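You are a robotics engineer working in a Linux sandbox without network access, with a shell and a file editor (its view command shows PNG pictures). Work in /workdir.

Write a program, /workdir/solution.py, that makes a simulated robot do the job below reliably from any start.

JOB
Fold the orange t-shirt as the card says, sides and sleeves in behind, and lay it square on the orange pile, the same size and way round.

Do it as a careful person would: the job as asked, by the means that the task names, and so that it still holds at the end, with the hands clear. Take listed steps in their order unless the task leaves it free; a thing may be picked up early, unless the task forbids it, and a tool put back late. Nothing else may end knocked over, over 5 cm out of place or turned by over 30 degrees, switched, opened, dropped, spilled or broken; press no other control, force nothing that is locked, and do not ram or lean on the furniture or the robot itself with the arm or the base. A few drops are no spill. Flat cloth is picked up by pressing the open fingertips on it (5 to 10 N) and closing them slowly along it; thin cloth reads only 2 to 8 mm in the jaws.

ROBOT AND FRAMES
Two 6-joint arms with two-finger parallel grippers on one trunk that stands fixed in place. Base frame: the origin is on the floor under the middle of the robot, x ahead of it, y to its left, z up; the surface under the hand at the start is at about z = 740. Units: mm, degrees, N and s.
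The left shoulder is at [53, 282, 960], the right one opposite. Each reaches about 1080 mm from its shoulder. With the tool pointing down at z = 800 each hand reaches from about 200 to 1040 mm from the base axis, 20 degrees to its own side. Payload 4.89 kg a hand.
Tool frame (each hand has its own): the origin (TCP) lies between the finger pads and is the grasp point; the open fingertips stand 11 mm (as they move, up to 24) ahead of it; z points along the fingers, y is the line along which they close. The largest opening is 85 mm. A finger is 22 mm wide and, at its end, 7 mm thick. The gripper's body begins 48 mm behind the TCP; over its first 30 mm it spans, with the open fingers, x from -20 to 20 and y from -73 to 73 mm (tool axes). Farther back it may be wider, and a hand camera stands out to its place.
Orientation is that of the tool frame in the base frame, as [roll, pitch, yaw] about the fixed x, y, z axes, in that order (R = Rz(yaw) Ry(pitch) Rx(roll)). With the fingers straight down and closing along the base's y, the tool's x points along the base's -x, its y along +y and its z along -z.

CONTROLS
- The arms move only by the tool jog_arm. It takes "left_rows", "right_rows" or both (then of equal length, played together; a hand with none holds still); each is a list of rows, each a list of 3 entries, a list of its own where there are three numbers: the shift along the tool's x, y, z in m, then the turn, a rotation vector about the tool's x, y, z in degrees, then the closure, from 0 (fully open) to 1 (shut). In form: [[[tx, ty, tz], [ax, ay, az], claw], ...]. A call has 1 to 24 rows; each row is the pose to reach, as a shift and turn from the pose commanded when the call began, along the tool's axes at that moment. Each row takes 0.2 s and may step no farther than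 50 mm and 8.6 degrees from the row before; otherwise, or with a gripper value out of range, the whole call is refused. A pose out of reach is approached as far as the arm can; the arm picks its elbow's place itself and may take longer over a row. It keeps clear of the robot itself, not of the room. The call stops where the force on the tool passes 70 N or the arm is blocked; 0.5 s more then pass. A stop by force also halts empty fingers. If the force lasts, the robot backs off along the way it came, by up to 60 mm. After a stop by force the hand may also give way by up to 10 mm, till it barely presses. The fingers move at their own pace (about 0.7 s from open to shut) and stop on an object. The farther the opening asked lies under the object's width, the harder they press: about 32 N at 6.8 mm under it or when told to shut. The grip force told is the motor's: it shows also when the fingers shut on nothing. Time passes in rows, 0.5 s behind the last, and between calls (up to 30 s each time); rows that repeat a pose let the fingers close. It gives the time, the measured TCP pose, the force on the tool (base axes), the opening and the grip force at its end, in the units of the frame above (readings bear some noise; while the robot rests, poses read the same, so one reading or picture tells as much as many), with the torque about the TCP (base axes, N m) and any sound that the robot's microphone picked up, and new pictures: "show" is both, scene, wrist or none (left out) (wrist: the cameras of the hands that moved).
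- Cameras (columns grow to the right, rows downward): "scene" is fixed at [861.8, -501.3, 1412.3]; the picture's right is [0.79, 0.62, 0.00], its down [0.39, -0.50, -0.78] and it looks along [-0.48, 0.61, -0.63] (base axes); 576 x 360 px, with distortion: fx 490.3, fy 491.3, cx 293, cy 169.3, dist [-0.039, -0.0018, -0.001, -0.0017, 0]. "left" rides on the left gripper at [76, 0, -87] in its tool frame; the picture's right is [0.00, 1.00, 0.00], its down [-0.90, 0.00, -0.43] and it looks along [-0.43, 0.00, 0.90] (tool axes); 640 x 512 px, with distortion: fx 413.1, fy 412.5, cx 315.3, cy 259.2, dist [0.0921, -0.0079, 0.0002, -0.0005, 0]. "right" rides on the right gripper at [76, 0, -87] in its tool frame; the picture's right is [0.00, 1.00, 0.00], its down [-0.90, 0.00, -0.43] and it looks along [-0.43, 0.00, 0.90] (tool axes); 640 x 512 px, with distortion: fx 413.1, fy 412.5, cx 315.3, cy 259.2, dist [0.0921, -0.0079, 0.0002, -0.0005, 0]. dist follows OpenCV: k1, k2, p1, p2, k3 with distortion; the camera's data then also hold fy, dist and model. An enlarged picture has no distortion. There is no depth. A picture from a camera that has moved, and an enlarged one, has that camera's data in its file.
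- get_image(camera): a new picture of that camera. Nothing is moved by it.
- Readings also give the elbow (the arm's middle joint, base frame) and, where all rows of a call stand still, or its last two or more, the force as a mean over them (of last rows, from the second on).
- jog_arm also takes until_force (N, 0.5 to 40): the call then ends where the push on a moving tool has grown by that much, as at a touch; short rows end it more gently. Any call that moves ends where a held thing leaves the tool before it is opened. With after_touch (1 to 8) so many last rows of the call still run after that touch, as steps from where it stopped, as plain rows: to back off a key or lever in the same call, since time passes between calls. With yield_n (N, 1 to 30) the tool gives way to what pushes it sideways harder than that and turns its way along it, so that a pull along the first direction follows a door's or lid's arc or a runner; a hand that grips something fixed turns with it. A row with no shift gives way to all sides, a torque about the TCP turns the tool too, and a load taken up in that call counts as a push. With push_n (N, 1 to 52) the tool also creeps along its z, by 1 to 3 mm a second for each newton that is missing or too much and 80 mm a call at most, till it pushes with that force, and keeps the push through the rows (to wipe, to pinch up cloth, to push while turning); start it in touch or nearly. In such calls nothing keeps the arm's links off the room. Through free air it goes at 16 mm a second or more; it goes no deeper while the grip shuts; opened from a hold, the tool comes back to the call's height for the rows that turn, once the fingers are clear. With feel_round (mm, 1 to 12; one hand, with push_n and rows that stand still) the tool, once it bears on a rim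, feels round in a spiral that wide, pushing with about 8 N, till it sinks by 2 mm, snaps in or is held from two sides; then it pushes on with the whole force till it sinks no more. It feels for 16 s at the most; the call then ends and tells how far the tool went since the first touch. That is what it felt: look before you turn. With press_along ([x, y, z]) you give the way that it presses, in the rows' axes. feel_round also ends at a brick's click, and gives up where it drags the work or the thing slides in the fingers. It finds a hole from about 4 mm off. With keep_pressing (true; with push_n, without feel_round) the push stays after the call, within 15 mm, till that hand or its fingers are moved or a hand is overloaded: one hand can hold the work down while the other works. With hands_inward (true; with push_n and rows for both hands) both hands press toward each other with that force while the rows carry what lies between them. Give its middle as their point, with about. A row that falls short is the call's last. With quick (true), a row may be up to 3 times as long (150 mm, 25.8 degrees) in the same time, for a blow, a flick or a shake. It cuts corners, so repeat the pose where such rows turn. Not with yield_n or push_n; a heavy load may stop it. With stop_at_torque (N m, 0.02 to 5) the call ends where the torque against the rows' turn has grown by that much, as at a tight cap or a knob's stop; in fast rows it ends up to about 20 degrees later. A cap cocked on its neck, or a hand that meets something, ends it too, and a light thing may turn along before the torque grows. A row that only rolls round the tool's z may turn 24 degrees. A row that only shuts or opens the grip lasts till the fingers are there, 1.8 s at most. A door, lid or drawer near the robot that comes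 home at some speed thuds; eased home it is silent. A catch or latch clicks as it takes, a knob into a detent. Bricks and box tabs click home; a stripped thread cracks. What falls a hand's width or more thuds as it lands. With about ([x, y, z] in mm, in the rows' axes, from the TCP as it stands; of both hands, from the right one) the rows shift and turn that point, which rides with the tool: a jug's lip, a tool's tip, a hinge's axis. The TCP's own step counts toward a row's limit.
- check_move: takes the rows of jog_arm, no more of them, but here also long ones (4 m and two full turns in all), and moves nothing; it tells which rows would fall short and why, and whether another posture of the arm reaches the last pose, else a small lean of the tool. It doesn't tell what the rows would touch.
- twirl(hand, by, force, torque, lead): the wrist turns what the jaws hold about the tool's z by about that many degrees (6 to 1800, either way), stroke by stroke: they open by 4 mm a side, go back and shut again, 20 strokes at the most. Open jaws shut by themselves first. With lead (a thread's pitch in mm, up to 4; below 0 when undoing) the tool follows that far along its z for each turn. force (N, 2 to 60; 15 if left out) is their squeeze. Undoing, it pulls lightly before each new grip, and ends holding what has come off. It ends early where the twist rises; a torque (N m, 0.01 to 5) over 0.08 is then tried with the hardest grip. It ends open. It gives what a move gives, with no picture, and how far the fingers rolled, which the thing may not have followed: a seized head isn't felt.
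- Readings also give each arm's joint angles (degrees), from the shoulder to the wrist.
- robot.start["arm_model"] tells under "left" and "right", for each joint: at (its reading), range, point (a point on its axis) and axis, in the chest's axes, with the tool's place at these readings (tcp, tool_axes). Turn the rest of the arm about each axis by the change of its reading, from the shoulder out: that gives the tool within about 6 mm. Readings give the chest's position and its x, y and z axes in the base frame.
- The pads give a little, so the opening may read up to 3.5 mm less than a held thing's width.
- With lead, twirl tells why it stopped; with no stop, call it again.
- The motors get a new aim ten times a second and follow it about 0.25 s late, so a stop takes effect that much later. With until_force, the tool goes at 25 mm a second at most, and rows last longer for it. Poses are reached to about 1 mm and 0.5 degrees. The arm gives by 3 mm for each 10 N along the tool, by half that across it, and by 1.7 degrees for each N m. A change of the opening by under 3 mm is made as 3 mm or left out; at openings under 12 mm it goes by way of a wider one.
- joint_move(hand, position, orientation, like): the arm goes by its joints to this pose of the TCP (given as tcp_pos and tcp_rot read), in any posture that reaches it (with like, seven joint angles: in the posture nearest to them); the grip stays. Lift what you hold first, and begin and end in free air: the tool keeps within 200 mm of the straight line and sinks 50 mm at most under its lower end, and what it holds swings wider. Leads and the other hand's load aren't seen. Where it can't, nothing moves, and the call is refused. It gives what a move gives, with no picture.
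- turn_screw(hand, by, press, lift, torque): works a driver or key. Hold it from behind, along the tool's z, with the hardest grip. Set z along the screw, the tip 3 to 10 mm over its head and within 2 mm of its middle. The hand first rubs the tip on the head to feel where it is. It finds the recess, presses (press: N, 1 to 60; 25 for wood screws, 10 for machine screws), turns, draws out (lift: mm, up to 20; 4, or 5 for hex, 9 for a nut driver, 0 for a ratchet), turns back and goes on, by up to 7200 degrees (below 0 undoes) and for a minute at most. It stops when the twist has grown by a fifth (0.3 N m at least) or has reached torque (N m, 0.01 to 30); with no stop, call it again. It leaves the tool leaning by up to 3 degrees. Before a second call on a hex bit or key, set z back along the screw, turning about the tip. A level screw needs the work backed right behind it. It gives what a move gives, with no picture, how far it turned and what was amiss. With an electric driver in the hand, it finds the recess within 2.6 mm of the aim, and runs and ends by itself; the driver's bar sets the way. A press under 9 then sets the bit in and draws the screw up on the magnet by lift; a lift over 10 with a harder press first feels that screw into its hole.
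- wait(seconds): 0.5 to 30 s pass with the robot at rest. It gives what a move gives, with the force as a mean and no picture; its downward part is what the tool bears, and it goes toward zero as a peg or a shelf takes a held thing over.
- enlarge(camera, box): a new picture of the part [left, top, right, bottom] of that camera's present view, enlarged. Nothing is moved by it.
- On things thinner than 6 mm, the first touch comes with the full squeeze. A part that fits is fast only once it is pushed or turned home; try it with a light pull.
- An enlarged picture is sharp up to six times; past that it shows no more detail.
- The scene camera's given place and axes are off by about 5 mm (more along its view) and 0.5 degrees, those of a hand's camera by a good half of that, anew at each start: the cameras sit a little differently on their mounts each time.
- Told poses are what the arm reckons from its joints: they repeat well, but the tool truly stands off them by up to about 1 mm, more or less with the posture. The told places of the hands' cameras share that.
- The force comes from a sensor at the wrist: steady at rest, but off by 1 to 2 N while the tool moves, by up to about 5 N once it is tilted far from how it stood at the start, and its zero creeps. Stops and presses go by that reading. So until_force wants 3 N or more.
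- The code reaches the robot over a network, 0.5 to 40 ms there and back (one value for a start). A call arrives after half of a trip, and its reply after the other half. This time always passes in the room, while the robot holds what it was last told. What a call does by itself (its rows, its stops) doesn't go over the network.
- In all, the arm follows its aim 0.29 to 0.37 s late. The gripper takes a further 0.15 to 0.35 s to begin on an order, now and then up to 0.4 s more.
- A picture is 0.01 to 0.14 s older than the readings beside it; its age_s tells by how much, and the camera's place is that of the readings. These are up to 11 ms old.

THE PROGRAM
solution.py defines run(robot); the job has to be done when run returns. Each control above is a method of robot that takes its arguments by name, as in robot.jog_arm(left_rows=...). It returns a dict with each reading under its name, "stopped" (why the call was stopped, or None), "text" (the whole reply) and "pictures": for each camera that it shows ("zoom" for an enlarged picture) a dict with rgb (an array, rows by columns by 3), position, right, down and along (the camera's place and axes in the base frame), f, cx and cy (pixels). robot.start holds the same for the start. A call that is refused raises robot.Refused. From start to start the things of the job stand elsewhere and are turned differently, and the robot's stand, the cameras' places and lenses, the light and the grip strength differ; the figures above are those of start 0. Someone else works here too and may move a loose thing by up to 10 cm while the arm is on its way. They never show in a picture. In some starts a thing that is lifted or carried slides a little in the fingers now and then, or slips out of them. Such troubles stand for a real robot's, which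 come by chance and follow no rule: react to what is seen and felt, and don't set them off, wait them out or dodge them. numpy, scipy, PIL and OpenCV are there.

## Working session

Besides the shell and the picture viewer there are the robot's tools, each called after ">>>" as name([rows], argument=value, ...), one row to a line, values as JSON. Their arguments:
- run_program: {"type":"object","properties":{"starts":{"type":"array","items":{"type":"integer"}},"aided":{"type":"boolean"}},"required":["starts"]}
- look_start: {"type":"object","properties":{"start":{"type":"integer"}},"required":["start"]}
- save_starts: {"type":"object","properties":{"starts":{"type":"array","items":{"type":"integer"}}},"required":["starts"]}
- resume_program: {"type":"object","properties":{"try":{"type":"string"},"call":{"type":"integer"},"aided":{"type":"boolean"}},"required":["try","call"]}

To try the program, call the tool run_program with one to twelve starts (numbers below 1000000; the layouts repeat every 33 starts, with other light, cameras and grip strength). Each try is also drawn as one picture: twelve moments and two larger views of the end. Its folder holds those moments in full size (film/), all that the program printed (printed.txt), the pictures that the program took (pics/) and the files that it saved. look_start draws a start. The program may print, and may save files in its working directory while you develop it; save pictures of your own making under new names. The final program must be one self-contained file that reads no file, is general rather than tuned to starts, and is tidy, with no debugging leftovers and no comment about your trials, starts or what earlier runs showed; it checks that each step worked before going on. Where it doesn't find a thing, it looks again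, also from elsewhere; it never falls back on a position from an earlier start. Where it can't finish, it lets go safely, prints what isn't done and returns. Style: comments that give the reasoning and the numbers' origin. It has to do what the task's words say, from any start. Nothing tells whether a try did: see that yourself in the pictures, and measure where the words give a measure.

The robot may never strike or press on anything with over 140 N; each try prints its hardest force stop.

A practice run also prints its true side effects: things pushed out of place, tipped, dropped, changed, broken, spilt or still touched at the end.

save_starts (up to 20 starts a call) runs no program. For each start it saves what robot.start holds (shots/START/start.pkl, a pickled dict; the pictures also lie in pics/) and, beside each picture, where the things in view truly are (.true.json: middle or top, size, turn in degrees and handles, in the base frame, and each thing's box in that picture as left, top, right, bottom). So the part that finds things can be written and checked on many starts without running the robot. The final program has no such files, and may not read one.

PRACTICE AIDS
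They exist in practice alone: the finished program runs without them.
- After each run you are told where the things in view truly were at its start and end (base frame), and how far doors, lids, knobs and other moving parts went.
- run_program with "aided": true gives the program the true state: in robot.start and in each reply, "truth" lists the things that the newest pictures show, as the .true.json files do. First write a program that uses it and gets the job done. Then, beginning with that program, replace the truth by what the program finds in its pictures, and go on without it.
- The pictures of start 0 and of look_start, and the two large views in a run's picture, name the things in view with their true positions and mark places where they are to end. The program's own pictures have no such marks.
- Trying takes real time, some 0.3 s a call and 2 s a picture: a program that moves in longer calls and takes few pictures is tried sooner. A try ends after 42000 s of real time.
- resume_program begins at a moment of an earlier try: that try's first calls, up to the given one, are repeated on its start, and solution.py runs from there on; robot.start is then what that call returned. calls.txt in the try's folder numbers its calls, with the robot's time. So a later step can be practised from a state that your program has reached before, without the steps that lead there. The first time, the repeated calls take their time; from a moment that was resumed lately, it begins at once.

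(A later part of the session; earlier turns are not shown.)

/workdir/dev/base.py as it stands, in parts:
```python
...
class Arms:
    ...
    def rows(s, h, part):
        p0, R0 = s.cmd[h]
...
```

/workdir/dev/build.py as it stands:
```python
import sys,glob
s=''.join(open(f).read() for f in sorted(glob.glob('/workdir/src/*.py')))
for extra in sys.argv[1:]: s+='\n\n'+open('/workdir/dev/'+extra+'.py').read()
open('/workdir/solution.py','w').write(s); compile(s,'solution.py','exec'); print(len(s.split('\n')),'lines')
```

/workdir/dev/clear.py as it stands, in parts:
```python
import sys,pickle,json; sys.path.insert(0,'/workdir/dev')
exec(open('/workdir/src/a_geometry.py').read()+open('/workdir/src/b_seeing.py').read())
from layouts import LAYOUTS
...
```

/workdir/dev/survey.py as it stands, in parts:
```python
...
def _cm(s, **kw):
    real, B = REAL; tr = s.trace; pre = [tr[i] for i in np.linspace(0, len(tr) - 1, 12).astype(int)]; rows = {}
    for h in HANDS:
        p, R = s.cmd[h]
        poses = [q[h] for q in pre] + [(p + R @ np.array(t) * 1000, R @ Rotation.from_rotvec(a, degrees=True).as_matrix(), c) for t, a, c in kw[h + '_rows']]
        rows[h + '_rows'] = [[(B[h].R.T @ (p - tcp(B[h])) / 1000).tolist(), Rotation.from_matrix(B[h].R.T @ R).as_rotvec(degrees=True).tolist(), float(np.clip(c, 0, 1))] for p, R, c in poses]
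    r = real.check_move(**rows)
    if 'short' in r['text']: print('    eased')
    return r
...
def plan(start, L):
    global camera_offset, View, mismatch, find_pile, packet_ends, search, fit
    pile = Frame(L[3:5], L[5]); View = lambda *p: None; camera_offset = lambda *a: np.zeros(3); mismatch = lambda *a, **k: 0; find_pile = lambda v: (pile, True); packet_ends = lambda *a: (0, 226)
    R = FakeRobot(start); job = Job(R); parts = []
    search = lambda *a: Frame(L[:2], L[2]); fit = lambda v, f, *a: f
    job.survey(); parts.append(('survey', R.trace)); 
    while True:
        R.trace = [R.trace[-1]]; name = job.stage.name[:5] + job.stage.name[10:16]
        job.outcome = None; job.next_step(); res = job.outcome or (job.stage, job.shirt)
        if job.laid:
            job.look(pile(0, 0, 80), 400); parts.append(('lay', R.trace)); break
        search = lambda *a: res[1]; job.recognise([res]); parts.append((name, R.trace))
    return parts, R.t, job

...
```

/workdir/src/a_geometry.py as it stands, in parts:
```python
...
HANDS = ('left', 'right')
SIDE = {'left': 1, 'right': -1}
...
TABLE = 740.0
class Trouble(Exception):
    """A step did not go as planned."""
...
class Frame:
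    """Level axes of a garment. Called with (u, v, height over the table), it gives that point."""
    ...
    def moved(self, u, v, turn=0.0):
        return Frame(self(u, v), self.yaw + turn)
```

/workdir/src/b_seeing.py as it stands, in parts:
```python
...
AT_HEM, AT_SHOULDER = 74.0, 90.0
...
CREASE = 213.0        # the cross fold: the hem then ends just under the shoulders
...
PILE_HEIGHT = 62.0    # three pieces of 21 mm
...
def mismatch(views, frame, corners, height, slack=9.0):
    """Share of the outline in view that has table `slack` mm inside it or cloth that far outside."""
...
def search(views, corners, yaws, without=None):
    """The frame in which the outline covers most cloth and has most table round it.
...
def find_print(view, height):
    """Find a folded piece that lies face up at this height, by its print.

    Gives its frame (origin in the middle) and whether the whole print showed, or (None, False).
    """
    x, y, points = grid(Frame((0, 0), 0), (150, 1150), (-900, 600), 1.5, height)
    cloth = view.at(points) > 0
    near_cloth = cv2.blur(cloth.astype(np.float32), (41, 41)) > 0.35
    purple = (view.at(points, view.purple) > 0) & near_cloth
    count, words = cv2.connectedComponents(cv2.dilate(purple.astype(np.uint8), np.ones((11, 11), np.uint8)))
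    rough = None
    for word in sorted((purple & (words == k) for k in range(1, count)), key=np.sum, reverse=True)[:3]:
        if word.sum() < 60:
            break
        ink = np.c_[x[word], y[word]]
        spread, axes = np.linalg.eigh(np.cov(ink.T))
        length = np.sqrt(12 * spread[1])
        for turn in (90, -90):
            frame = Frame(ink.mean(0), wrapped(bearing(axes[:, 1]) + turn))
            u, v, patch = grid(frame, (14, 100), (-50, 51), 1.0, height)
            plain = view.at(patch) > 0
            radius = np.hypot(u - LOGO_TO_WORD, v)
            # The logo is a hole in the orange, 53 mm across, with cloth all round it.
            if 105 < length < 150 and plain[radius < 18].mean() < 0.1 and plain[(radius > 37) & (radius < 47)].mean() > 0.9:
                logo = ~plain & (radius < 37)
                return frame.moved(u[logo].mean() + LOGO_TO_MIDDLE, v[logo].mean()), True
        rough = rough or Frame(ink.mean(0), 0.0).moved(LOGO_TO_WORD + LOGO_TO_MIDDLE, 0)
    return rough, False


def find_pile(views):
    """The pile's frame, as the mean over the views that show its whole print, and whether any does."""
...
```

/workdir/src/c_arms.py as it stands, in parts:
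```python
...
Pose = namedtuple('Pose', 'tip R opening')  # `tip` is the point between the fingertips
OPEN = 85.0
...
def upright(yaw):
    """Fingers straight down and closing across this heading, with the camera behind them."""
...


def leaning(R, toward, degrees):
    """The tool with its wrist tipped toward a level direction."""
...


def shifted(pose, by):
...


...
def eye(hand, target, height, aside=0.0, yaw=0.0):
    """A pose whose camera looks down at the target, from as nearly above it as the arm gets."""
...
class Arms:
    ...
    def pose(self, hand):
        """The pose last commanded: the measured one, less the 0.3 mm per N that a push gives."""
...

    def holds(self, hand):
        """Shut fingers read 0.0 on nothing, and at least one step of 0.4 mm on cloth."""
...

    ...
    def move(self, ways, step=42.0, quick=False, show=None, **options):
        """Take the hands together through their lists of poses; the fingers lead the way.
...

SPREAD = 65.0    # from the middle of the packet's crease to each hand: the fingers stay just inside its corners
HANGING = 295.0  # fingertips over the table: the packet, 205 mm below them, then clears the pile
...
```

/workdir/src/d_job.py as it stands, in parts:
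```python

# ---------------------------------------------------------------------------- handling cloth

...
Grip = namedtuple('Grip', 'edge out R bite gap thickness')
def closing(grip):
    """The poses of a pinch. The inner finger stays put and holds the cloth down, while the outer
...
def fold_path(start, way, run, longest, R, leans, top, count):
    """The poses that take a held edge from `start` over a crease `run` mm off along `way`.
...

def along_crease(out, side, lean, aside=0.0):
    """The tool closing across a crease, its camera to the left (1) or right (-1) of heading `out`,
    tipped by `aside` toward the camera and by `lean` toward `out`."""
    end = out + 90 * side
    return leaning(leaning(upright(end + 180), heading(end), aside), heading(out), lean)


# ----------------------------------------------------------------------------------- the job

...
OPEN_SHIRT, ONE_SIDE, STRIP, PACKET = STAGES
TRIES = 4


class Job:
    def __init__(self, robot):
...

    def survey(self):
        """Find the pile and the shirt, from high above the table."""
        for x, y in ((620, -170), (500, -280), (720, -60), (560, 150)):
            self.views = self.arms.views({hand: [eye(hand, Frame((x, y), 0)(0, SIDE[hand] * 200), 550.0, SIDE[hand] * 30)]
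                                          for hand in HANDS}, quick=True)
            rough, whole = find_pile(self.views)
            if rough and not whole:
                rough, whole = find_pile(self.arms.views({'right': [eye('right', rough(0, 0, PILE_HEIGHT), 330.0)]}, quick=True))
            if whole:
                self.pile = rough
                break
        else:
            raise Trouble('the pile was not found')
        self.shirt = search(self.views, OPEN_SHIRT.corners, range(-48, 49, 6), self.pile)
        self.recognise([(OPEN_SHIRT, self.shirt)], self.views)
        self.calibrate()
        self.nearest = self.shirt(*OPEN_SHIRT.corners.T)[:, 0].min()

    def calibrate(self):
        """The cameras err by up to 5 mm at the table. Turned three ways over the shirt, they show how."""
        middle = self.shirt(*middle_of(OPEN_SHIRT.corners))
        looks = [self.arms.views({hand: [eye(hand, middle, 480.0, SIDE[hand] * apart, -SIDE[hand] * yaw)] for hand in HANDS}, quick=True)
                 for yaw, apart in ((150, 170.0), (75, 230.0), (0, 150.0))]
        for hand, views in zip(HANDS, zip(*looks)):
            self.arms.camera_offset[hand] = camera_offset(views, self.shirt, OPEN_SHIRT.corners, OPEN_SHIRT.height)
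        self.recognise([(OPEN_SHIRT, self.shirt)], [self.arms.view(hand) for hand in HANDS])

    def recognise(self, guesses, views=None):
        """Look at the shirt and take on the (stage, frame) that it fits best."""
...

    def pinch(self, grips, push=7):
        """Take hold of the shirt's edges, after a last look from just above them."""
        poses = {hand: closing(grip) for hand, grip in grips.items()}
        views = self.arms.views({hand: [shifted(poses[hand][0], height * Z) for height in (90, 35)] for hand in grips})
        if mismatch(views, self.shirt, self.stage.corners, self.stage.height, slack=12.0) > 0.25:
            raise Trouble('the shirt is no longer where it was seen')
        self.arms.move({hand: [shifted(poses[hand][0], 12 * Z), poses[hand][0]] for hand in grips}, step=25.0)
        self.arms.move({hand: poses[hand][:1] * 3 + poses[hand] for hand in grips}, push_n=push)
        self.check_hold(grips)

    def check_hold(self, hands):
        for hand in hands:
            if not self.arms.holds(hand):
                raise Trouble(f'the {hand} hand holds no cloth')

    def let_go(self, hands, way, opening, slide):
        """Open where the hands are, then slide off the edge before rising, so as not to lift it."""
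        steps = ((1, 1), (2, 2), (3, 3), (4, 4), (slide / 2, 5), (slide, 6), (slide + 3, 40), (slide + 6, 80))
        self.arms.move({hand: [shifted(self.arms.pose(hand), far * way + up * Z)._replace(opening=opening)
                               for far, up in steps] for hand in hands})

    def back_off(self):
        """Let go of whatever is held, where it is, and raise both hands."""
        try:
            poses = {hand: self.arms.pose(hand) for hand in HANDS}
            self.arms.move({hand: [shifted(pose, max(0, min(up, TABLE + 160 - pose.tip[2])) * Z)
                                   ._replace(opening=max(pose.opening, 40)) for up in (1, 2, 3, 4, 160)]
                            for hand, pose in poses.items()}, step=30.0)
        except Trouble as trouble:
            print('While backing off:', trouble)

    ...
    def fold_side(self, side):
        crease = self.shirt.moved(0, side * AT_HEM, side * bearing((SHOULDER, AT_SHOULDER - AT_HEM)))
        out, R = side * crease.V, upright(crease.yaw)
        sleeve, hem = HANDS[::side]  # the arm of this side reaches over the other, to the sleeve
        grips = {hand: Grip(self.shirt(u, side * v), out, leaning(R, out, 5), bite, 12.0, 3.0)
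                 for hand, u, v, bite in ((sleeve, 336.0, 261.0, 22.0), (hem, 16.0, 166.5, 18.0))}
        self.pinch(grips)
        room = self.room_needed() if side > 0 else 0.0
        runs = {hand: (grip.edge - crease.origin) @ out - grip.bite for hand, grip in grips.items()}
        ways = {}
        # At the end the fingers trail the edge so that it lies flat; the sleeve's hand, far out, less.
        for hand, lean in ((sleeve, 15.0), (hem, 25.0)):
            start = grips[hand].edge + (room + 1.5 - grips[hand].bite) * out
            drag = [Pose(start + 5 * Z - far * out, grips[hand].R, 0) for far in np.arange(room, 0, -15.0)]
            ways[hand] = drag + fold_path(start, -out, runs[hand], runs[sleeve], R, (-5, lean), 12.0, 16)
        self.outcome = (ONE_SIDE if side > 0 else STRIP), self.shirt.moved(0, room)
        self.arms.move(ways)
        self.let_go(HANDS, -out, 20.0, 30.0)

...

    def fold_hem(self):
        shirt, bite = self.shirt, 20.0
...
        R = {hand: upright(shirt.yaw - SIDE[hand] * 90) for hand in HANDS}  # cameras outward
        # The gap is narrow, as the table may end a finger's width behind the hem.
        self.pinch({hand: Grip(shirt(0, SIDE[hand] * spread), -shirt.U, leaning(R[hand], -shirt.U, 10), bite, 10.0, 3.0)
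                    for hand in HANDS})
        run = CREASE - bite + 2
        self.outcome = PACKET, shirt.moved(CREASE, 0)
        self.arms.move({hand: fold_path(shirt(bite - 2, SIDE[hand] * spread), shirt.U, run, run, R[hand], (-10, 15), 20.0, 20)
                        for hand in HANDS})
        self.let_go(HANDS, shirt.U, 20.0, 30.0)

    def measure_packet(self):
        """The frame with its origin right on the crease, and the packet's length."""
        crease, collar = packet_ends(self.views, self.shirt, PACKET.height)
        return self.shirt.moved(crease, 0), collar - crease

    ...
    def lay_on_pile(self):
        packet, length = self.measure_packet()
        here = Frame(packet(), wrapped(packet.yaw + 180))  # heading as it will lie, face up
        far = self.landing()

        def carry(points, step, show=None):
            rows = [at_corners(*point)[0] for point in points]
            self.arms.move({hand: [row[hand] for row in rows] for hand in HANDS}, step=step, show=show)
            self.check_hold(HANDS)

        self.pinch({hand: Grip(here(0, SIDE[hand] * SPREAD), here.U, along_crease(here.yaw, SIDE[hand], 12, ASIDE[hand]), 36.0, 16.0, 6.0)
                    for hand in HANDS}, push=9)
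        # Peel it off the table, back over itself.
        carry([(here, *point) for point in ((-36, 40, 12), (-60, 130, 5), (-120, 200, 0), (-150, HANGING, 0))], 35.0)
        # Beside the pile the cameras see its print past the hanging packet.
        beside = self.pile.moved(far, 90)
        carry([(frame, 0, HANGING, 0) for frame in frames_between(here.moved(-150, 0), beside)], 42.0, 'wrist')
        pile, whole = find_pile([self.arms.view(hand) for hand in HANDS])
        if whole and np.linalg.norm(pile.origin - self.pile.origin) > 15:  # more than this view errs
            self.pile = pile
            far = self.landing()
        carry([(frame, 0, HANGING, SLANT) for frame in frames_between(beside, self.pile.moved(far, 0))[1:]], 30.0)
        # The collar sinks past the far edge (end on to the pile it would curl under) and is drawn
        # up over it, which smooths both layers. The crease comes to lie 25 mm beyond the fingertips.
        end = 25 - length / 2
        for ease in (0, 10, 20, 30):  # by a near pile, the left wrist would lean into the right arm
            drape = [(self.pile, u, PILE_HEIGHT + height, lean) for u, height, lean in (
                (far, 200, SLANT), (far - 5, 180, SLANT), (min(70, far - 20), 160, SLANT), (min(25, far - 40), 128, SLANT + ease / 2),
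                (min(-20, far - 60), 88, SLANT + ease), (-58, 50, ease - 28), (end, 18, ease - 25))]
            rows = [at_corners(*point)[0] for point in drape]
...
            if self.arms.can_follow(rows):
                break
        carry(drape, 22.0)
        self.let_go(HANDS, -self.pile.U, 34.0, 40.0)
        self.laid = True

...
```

View /workdir/dev/v.png

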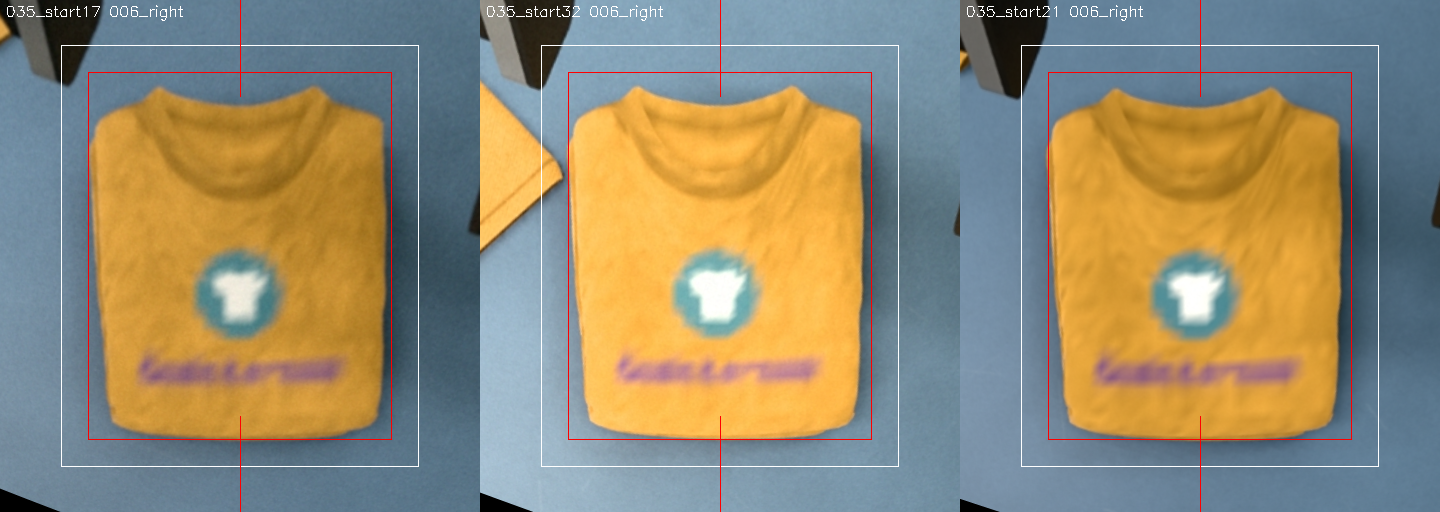

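```bash
cd /workdir && python3 - <<'EOF'
def sub(f, a, b):
    s = open(f).read(); assert s.count(a) == 1, (f, a, s.count(a)); open(f, 'w').write(s.replace(a, b))
def between(f, a, b, new):
    s = open(f).read(); i, j = s.index(a), s.index(b); assert i < j; open(f, 'w').write(s[:i] + new + s[j:])
B, C, D = 'src/b_seeing.py', 'src/c_arms.py', 'src/d_job.py'
sub(B, "v[logo].mean()), True", "v[logo].mean() - 1.5), True")
between(D, "    def survey(self):", "    def calibrate(self):", '''    def overview(self, x, y):
        return self.arms.views({hand: [eye(hand, Frame((x, y), 0)(0, SIDE[hand] * 200), 550.0, SIDE[hand] * 30)]
                                for hand in HANDS}, quick=True)

    def survey(self):
        """Find the shirt and the pile."""
        views = self.overview(*OVERVIEWS[0])
        self.pile, _ = find_pile(views)
        self.recognise([(OPEN_SHIRT, search(views, OPEN_SHIRT.corners, range(-48, 49, 6), self.pile))], views)
        self.calibrate()
        self.nearest = self.shirt(*OPEN_SHIRT.corners.T)[:, 0].min()
        self.locate_pile()

    def locate_pile(self):
        """Take a close look at the pile; if it is not where it was last seen, search the table."""
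        for place in (None, None) + OVERVIEWS:
            if place:
                self.pile, _ = find_pile(self.overview(*place))
            if self.pile:
                self.pile, whole = find_pile(self.arms.views(
                    {'right': [eye('right', self.pile(0, 0, PILE_HEIGHT), 320.0)], 'left': [ASIDE_LEFT]}, quick=True)[:1])
                if whole:
                    return
        raise Trouble('the pile was not found')

''')
sub(D, "TRIES = 4\n", "TRIES = 4\nOVERVIEWS = ((620, -170), (500, -280), (720, -60), (560, 150))  # places between the two cameras\nASIDE_LEFT = Pose(np.array([560.0, 220.0, TABLE + 350]), upright(0), OPEN)  # out of the right arm's way\n")
sub(D, "((150, 170.0), (75, 230.0), (0, 150.0))", "((140, 170.0), (70, 230.0), (0, 150.0))")
between(D, "    def pinch(self, grips", "    def check_hold(", '''    def pinch(self, grips, push=7, deeper=6.0):
        """Take hold of the shirt's edges, after a last look from just above them.

        A hand that comes up empty tries again with a `deeper` bite. Gives the grips that held.
        """
        views = self.arms.views({hand: [shifted(closing(grip)[0], height * Z) for height in (90, 35)] for hand, grip in grips.items()})
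        if mismatch(views, self.shirt, self.stage.corners, self.stage.height, slack=12.0) > 0.25:
            raise Trouble('the shirt is no longer where it was seen')
        held = {}
        for attempt in range(3):
            trying = {hand: grip._replace(bite=grip.bite + attempt * deeper) for hand, grip in grips.items() if hand not in held}
            poses = {hand: closing(grip) for hand, grip in trying.items()}
            if attempt:
                self.arms.move({hand: [shifted(self.arms.pose(hand), 25 * Z)] + [shifted(poses[hand][0], 30 * Z)] * 3 for hand in poses})
            self.arms.move({hand: [shifted(poses[hand][0], 12 * Z), poses[hand][0]] for hand in poses}, step=25.0)
            self.arms.move({hand: poses[hand][:1] * 3 + poses[hand] for hand in poses}, push_n=push)
            held.update({hand: grip for hand, grip in trying.items() if self.arms.holds(hand)})
            if len(held) == len(grips):
                return held
        raise Trouble('the fingers got no hold of the cloth')

''')
between(D, "    def let_go(self, hands", "    def back_off(", '''    def let_go(self, hands, way, opening, slide):
        self.arms.move({hand: leaving(self.arms.pose(hand), way, opening, slide) for hand in hands})

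''')
sub(C, "def along_crease(", '''def leaving(pose, way, opening, slide):
    """Open, then slide off the edge before rising, so as not to lift it. The fingers swing out
    from the wrist, 266 mm behind their tips, so the arm needs no more room than it has."""
    steps = ((1, 1), (2, 2), (3, 3), (4, 4), (slide / 2, 5), (slide, 6), (slide + 3, 40), (slide + 6, 80))
    return [Pose(pose.tip + far * way + up * Z, leaning(pose.R, -way, np.degrees(far / 266)), opening) for far, up in steps]


def along_crease(''')
sub(D, '''        grips = {hand: Grip(self.shirt(u, side * v), out, leaning(R, out, 5), bite, 12.0, 3.0)
                 for hand, u, v, bite in ((sleeve, 336.0, 261.0, 22.0), (hem, 16.0, 166.5, 18.0))}
        self.pinch(grips)
''', '''        grips = self.pinch({hand: Grip(self.shirt(u, side * v), out, leaning(R, out, 5), bite, 12.0, 3.0)
                            for hand, u, v, bite in ((sleeve, 336.0, 261.0, 24.0), (hem, 16.0, 166.5, 20.0))})
''')
between(D, "    def fold_hem(self):", "    def measure_packet(", '''    def fold_hem(self):
        shirt = self.shirt
        spread = AT_HEM - 16  # the fingers, 22 mm wide, stay just inside the side creases
        R = {hand: upright(shirt.yaw - SIDE[hand] * 90) for hand in HANDS}  # cameras outward
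        # The gap is narrow, as the table may end a finger's width behind the hem.
        grips = self.pinch({hand: Grip(shirt(0, SIDE[hand] * spread), -shirt.U, leaning(R[hand], -shirt.U, 10), 21.0, 10.0, 3.0)
                            for hand in HANDS})
        runs = {hand: CREASE - grip.bite + 2 for hand, grip in grips.items()}
        self.outcome = PACKET, shirt.moved(CREASE, 0)
        self.arms.move({hand: fold_path(shirt(CREASE - run, SIDE[hand] * spread), shirt.U, run, max(runs.values()), R[hand], (-10, 15), 20.0, 20)
                        for hand, run in runs.items()})
        self.let_go(HANDS, shirt.U, 20.0, 30.0)

''')
sub(D, "for hand in HANDS}, push=9)", "for hand in HANDS}, push=9, deeper=0)")
sub(D, '''            rows += [{hand: shifted(pose, up * Z - 60 * self.pile.U)._replace(opening=34) for hand, pose in rows[-1].items()} for up in (6, 80)]
''', '''            rows += [dict(zip(HANDS, poses)) for poses in zip(*(
                leaving(shifted(rows[-1][hand], -8 * self.pile.U), -self.pile.U, 34.0, 40.0)[3:] for hand in HANDS))]
''')
sub(D, "for ease in (0, 10, 20, 30):", "for ease in range(0, 31, 5):")
sub(D, '''        packet, length = self.measure_packet()
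        here =''', '''        packet, length = self.measure_packet()
        self.locate_pile()
        here =''')
sub('dev/survey.py', "search = lambda *a: Frame(L[:2], L[2]);", "search = lambda *a: Frame(L[:2], L[2]);")
EOF
python3 dev/build.py survey
```

```text
911 linesTraceback (most recent call last):
  File "<stdin>", line 61, in <module>
  File "<stdin>", line 2, in sub
AssertionError: ('src/c_arms.py', 'def along_crease(', 0)
```

>>> run_program(starts=[0], aided=true)

```text
start 0: the program crashed; ended at 0 s after 0 calls; force stops 0; side effects: none; picture: runs/036_start0/film.png
truly, at the start (base frame, mm): orange t-shirt middle [658.0, 19.0, 742.0], its own corners (two of the hem, then the upper outer ends) [[400.0, -103.0, 742.0], [461.0, 225.0, 742.0], [817.0, 246.0, 743.0], [725.0, -250.0, 743.0]], the middle of its top edge [857.0, -18.0, 742.0], 100% lying open; folded orange t-shirt middle [675.0, -403.0, 792.0], turned -92.0 degrees; folded orange t-shirt middle [681.0, -399.0, 771.0], turned -91.0 degrees; folded orange t-shirt middle [675.0, -407.0, 750.0], turned -94.0 degrees
truly, at the end (base frame, mm): orange t-shirt middle [658.0, 19.0, 742.0], its own corners (two of the hem, then the upper outer ends) [[400.0, -103.0, 742.0], [461.0, 225.0, 742.0], [817.0, 246.0, 743.0], [725.0, -250.0, 743.0]], the middle of its top edge [857.0, -18.0, 742.0], 100% lying open; folded orange t-shirt middle [675.0, -403.0, 792.0], turned -92.0 degrees; folded orange t-shirt middle [681.0, -399.0, 771.0], turned -91.0 degrees; folded orange t-shirt middle [675.0, -407.0, 750.0], turned -94.0 degrees
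Traceback (most recent call last):
  File "solution.py", line 900, in run
    t0 = time.time(); parts, T, job = plan(robot.start, LAYOUTS[k]); print(k, LAYOUTS[k], 'sim %.0f s' % T, 'cpu %.1f' % (time.time() - t0), 'turned', np.round(job.shirt.origin[:2]), round(job.shirt.yaw))
                                      ~~~~^^^^^^^^^^^^^^^^^^^^^^^^^
  File "solution.py", line 889, in plan
    job.outcome = None; job.next_step(); res = job.outcome or (job.stage, job.shirt)
                        ~~~~~~~~~~~~~^^
  File "solution.py", line 812, in next_step
    return self.fold_side(1)
           ~~~~~~~~~~~~~~^^^
  File "solution.py", line 707, in fold_side
    self.let_go(HANDS, -out, 20.0, 30.0)
    ~~~~~~~~~~~^^^^^^^^^^^^^^^^^^^^^^^^^
  File "solution.py", line 676, in let_go
    self.arms.move({hand: leaving(self.arms.pose(hand), way, opening, slide) for hand in hands})
                          ^^^^^^^
NameError: name 'leaving' is not defined. Did you mean: 'leaning'?
```

```bash
cd /workdir && grep -B1 -A1 -E '^    ' runs/036_start0/printed.txt | grep -v '^--' | cut -c1-260; python3 dev/build.py log
```

```text
  File "solution.py", line 900, in run
    t0 = time.time(); parts, T, job = plan(robot.start, LAYOUTS[k]); print(k, LAYOUTS[k], 'sim %.0f s' % T, 'cpu %.1f' % (time.time() - t0), 'turned', np.round(job.shirt.origin[:2]), round(job.shirt.yaw))
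                                      ~~~~^^^^^^^^^^^^^^^^^^^^^^^^^
  File "solution.py", line 889, in plan
    job.outcome = None; job.next_step(); res = job.outcome or (job.stage, job.shirt)
                        ~~~~~~~~~~~~~^^
  File "solution.py", line 812, in next_step
    return self.fold_side(1)
           ~~~~~~~~~~~~~~^^^
  File "solution.py", line 707, in fold_side
    self.let_go(HANDS, -out, 20.0, 30.0)
    ~~~~~~~~~~~^^^^^^^^^^^^^^^^^^^^^^^^^
  File "solution.py", line 676, in let_go
    self.arms.move({hand: leaving(self.arms.pose(hand), way, opening, slide) for hand in hands})
                          ^^^^^^^
NameError: name 'leaving' is not defined. Did you mean: 'leaning'?
922 lines
```

```bash
cd /workdir && cat > dev/ed.py <<'EOF'
F = '/workdir/src/main.py'
def sub(a, b, f=F):
    s = open(f).read(); assert s.count(a) == 1, (f, a, s.count(a)); open(f, 'w').write(s.replace(a, b))
def between(a, b, new, f=F):
    s = open(f).read(); i = s.index(a); j = s.index(b, i); open(f, 'w').write(s[:i] + new + s[j:])
EOF
cat src/a_geometry.py src/b_seeing.py src/c_arms.py src/d_job.py > /tmp/main.py && mkdir -p /tmp/old && mv src/*.py /tmp/old/ && cp /tmp/main.py src/main.py && PYTHONPATH=dev python3 - <<'EOF'
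from ed import *
s = open(F).read()
i, j = s.index('SPREAD = 65.0'), s.index('# ---------------------------------------------------------------------------- handling cloth')
block = s[i:j]; s = s[:i] + s[j:]
k = s.index('# ----------------------------------------------------------------------------------- the job')
s = s[:k] + block + s[k:]; open(F, 'w').write(s)
sub("def along_crease(", '''def leaving(pose, way, opening, slide):
    """Open, then slide off the edge before rising, so as not to lift it. The fingers swing out
    from the wrist, 266 mm behind their tips, so the arm needs no more room than it has."""
    steps = ((1, 1), (2, 2), (3, 3), (4, 4), (slide / 2, 5), (slide, 6), (slide + 3, 40), (slide + 6, 80))
    return [Pose(pose.tip + far * way + up * Z, leaning(pose.R, -way, np.degrees(far / 266)), opening) for far, up in steps]


def along_crease(''')
sub('''        grips = {hand: Grip(self.shirt(u, side * v), out, leaning(R, out, 5), bite, 12.0, 3.0)
                 for hand, u, v, bite in ((sleeve, 336.0, 261.0, 22.0), (hem, 16.0, 166.5, 18.0))}
        self.pinch(grips)
''', '''        grips = self.pinch({hand: Grip(self.shirt(u, side * v), out, leaning(R, out, 5), bite, 12.0, 3.0)
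                            for hand, u, v, bite in ((sleeve, 336.0, 261.0, 24.0), (hem, 16.0, 166.5, 20.0))})
''')
between("    def fold_hem(self):", "    def measure_packet(", '''    def fold_hem(self):
        shirt = self.shirt
        spread = AT_HEM - 16  # the fingers, 22 mm wide, stay just inside the side creases
        R = {hand: upright(shirt.yaw - SIDE[hand] * 90) for hand in HANDS}  # cameras outward
        # The gap is narrow, as the table may end a finger's width behind the hem.
        grips = self.pinch({hand: Grip(shirt(0, SIDE[hand] * spread), -shirt.U, leaning(R[hand], -shirt.U, 10), 21.0, 10.0, 3.0)
                            for hand in HANDS})
        runs = {hand: CREASE - grip.bite + 2 for hand, grip in grips.items()}
        self.outcome = PACKET, shirt.moved(CREASE, 0)
        self.arms.move({hand: fold_path(shirt(CREASE - run, SIDE[hand] * spread), shirt.U, run, max(runs.values()), R[hand], (-10, 15), 20.0, 20)
                        for hand, run in runs.items()})
        self.let_go(HANDS, shirt.U, 20.0, 30.0)

''')
sub("for hand in HANDS}, push=9)", "for hand in HANDS}, push=9, deeper=0)")
sub('''            rows += [{hand: shifted(pose, up * Z - 60 * self.pile.U)._replace(opening=34) for hand, pose in rows[-1].items()} for up in (6, 80)]
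''', '''            rows += [dict(zip(HANDS, poses)) for poses in zip(*(
                leaving(shifted(rows[-1][hand], -8 * self.pile.U), -self.pile.U, 34.0, 40.0)[3:] for hand in HANDS))]
''')
sub("for ease in (0, 10, 20, 30):", "for ease in range(0, 31, 5):")
sub('''        packet, length = self.measure_packet()
        here =''', '''        packet, length = self.measure_packet()
        self.locate_pile()
        here =''')
sub("np.linspace(0, len(tr) - 1, 12)", "np.linspace(0, len(tr) - 1, 11)", 'dev/survey.py')
EOF
python3 dev/build.py survey && python3 dev/offline.py | tail -1
```

```text
919 lines
32 [486.0, -104.5, 3.4, 805.0, -470.0, 19.0] sim 103 s cpu 2.2 turned [808.  27.] 190
```

>>> run_program(starts=[0], aided=true)

```text
start 0: the program ran to its end; ended at 13 s after 432 calls; force stops 0; side effects: none; picture: runs/037_start0/film.png
truly, at the start (base frame, mm): orange t-shirt middle [658.0, 19.0, 742.0], its own corners (two of the hem, then the upper outer ends) [[400.0, -103.0, 742.0], [461.0, 225.0, 742.0], [817.0, 246.0, 743.0], [725.0, -250.0, 743.0]], the middle of its top edge [857.0, -18.0, 742.0], 100% lying open; folded orange t-shirt middle [675.0, -403.0, 792.0], turned -92.0 degrees; folded orange t-shirt middle [681.0, -399.0, 771.0], turned -91.0 degrees; folded orange t-shirt middle [675.0, -407.0, 750.0], turned -94.0 degrees
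truly, at the end (base frame, mm): orange t-shirt middle [658.0, 19.0, 742.0], its own corners (two of the hem, then the upper outer ends) [[400.0, -103.0, 742.0], [461.0, 225.0, 742.0], [817.0, 246.0, 743.0], [725.0, -250.0, 743.0]], the middle of its top edge [857.0, -18.0, 742.0], 100% lying open; folded orange t-shirt middle [675.0, -403.0, 792.0], turned -92.0 degrees; folded orange t-shirt middle [681.0, -399.0, 771.0], turned -91.0 degrees; folded orange t-shirt middle [675.0, -407.0, 750.0], turned -94.0 degrees
70
4 [467.5, 84.5, 1.6, 514.0, -279.0, 0.0] sim 100 s cpu 0.5 turned [792.  35.] 180
5 [289.0, -52.5, -2.2, 521.0, -560.0, -25.0] sim 108 s cpu 1.6 turned [685. -33.] 170
6 [390.0, -38.5, 3.4, 703.0, -498.0, 27.0] sim 103 s cpu 1.0 turned [711.  27.] 190
7 [400.0, 43.5, -19.0, 613.0, -468.0, 24.0] sim 104 s cpu 0.5 turned [680.  32.] 190
8 [382.5, -22.0, 18.1, 611.0, -407.0, -28.0] sim 111 s cpu 0.8 turned [676.  -6.] 170
9 [491.0, -74.5, -1.6, 595.0, -422.0, 9.0] sim 101 s cpu 0.5 turned [822.  24.] 189
10 [339.0, 110.5, -16.4, 494.0, -372.0, -10.0] sim 102 s cpu 0.5 turned [678. -25.] 170
11 [398.5, 93.0, 7.1, 624.0, -365.0, -13.0] sim 110 s cpu 0.5 turned [708.  43.] 170
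12 [412.0, -5.5, 9.7, 581.0, -365.0, 0.0] sim 102 s cpu 0.5 turned [715.  -2.] 180
13 [321.5, 64.5, 2.2, 646.0, -420.0, 2.0] sim 102 s cpu 0.5 turned [674.  37.] 182
14 [433.0, 98.0, -16.5, 509.0, -365.0, -7.0] sim 102 s cpu 0.5 turned [722. -17.] 173
15 [356.0, 8.5, 8.5, 557.0, -437.0, 5.0] sim 104 s cpu 0.5 turned [673.  16.] 185
16 [415.5, -23.5, -5.7, 659.0, -474.0, 11.0] sim 103 s cpu 0.6 turned [732.  29.] 190
    eased
    eased
    eased
17 [376.5, -41.5, -1.5, 531.0, -477.0, 20.0] sim 102 s cpu 1.2 turned [705.  28.] 190
18 [498.5, 82.5, 2.3, 599.0, -353.0, -5.0] sim 101 s cpu 0.5 turned [822.  22.] 175
19 [424.0, -111.5, 12.7, 547.0, -443.0, -23.0] sim 103 s cpu 0.5 turned [723. -34.] 170
20 [418.0, -68.5, 1.8, 606.0, -448.0, 16.0] sim 104 s cpu 0.5 turned [746.  27.] 190
21 [334.0, 84.0, 11.5, 523.0, -271.0, 17.0] sim 103 s cpu 0.5 turned [670. 135.] 190
22 [415.5, -46.5, -0.9, 653.0, -503.0, 26.0] sim 106 s cpu 0.7 turned [746.  27.] 190
23 [437.0, 127.0, -18.4, 530.0, -362.0, 4.0] sim 102 s cpu 0.5 turned [717.  22.] 184
24 [405.5, 76.5, 12.7, 584.0, -357.0, -8.0] sim 105 s cpu 0.5 turned [700.  62.] 172
25 [521.0, 83.0, 7.6, 711.0, -395.0, 19.0] sim 104 s cpu 0.5 turned [824.  94.] 190
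26 [391.0, -35.0, -3.4, 558.0, -450.0, -5.0] sim 101 s cpu 0.5 turned [720. -16.] 175
27 [452.5, -73.5, 0.2, 600.0, -395.0, 10.0] sim 100 s cpu 0.5 turned [786.  26.] 190
28 [427.5, 40.5, 5.7, 676.0, -395.0, 0.0] sim 101 s cpu 0.5 turned [741.  12.] 180
29 [378.5, 135.5, 10.8, 521.0, -348.0, 24.0] sim 104 s cpu 0.5 turned [672. 163.] 190
30 [381.0, 74.0, -3.8, 519.0, -397.0, -21.0] sim 102 s cpu 0.5 turned [700. -28.] 170
31 [324.5, 146.0, -7.4, 604.0, -409.0, 27.0] sim 102 s cpu 0.5 turned [670.  87.] 190
32 [486.0, -104.5, 3.4, 805.0, -470.0, 19.0] sim 103 s cpu 3.0 turned [808.  27.] 190
```

```bash
cd /workdir && grep -B1 -A1 -E '^    ' runs/037_start0/printed.txt | grep -v '^--' | cut -c1-260; python3 dev/build.py log
```

```text
16 [415.5, -23.5, -5.7, 659.0, -474.0, 11.0] sim 103 s cpu 0.6 turned [732.  29.] 190
    eased
    eased
    eased
17 [376.5, -41.5, -1.5, 531.0, -477.0, 20.0] sim 102 s cpu 1.2 turned [705.  28.] 190
930 lines
```

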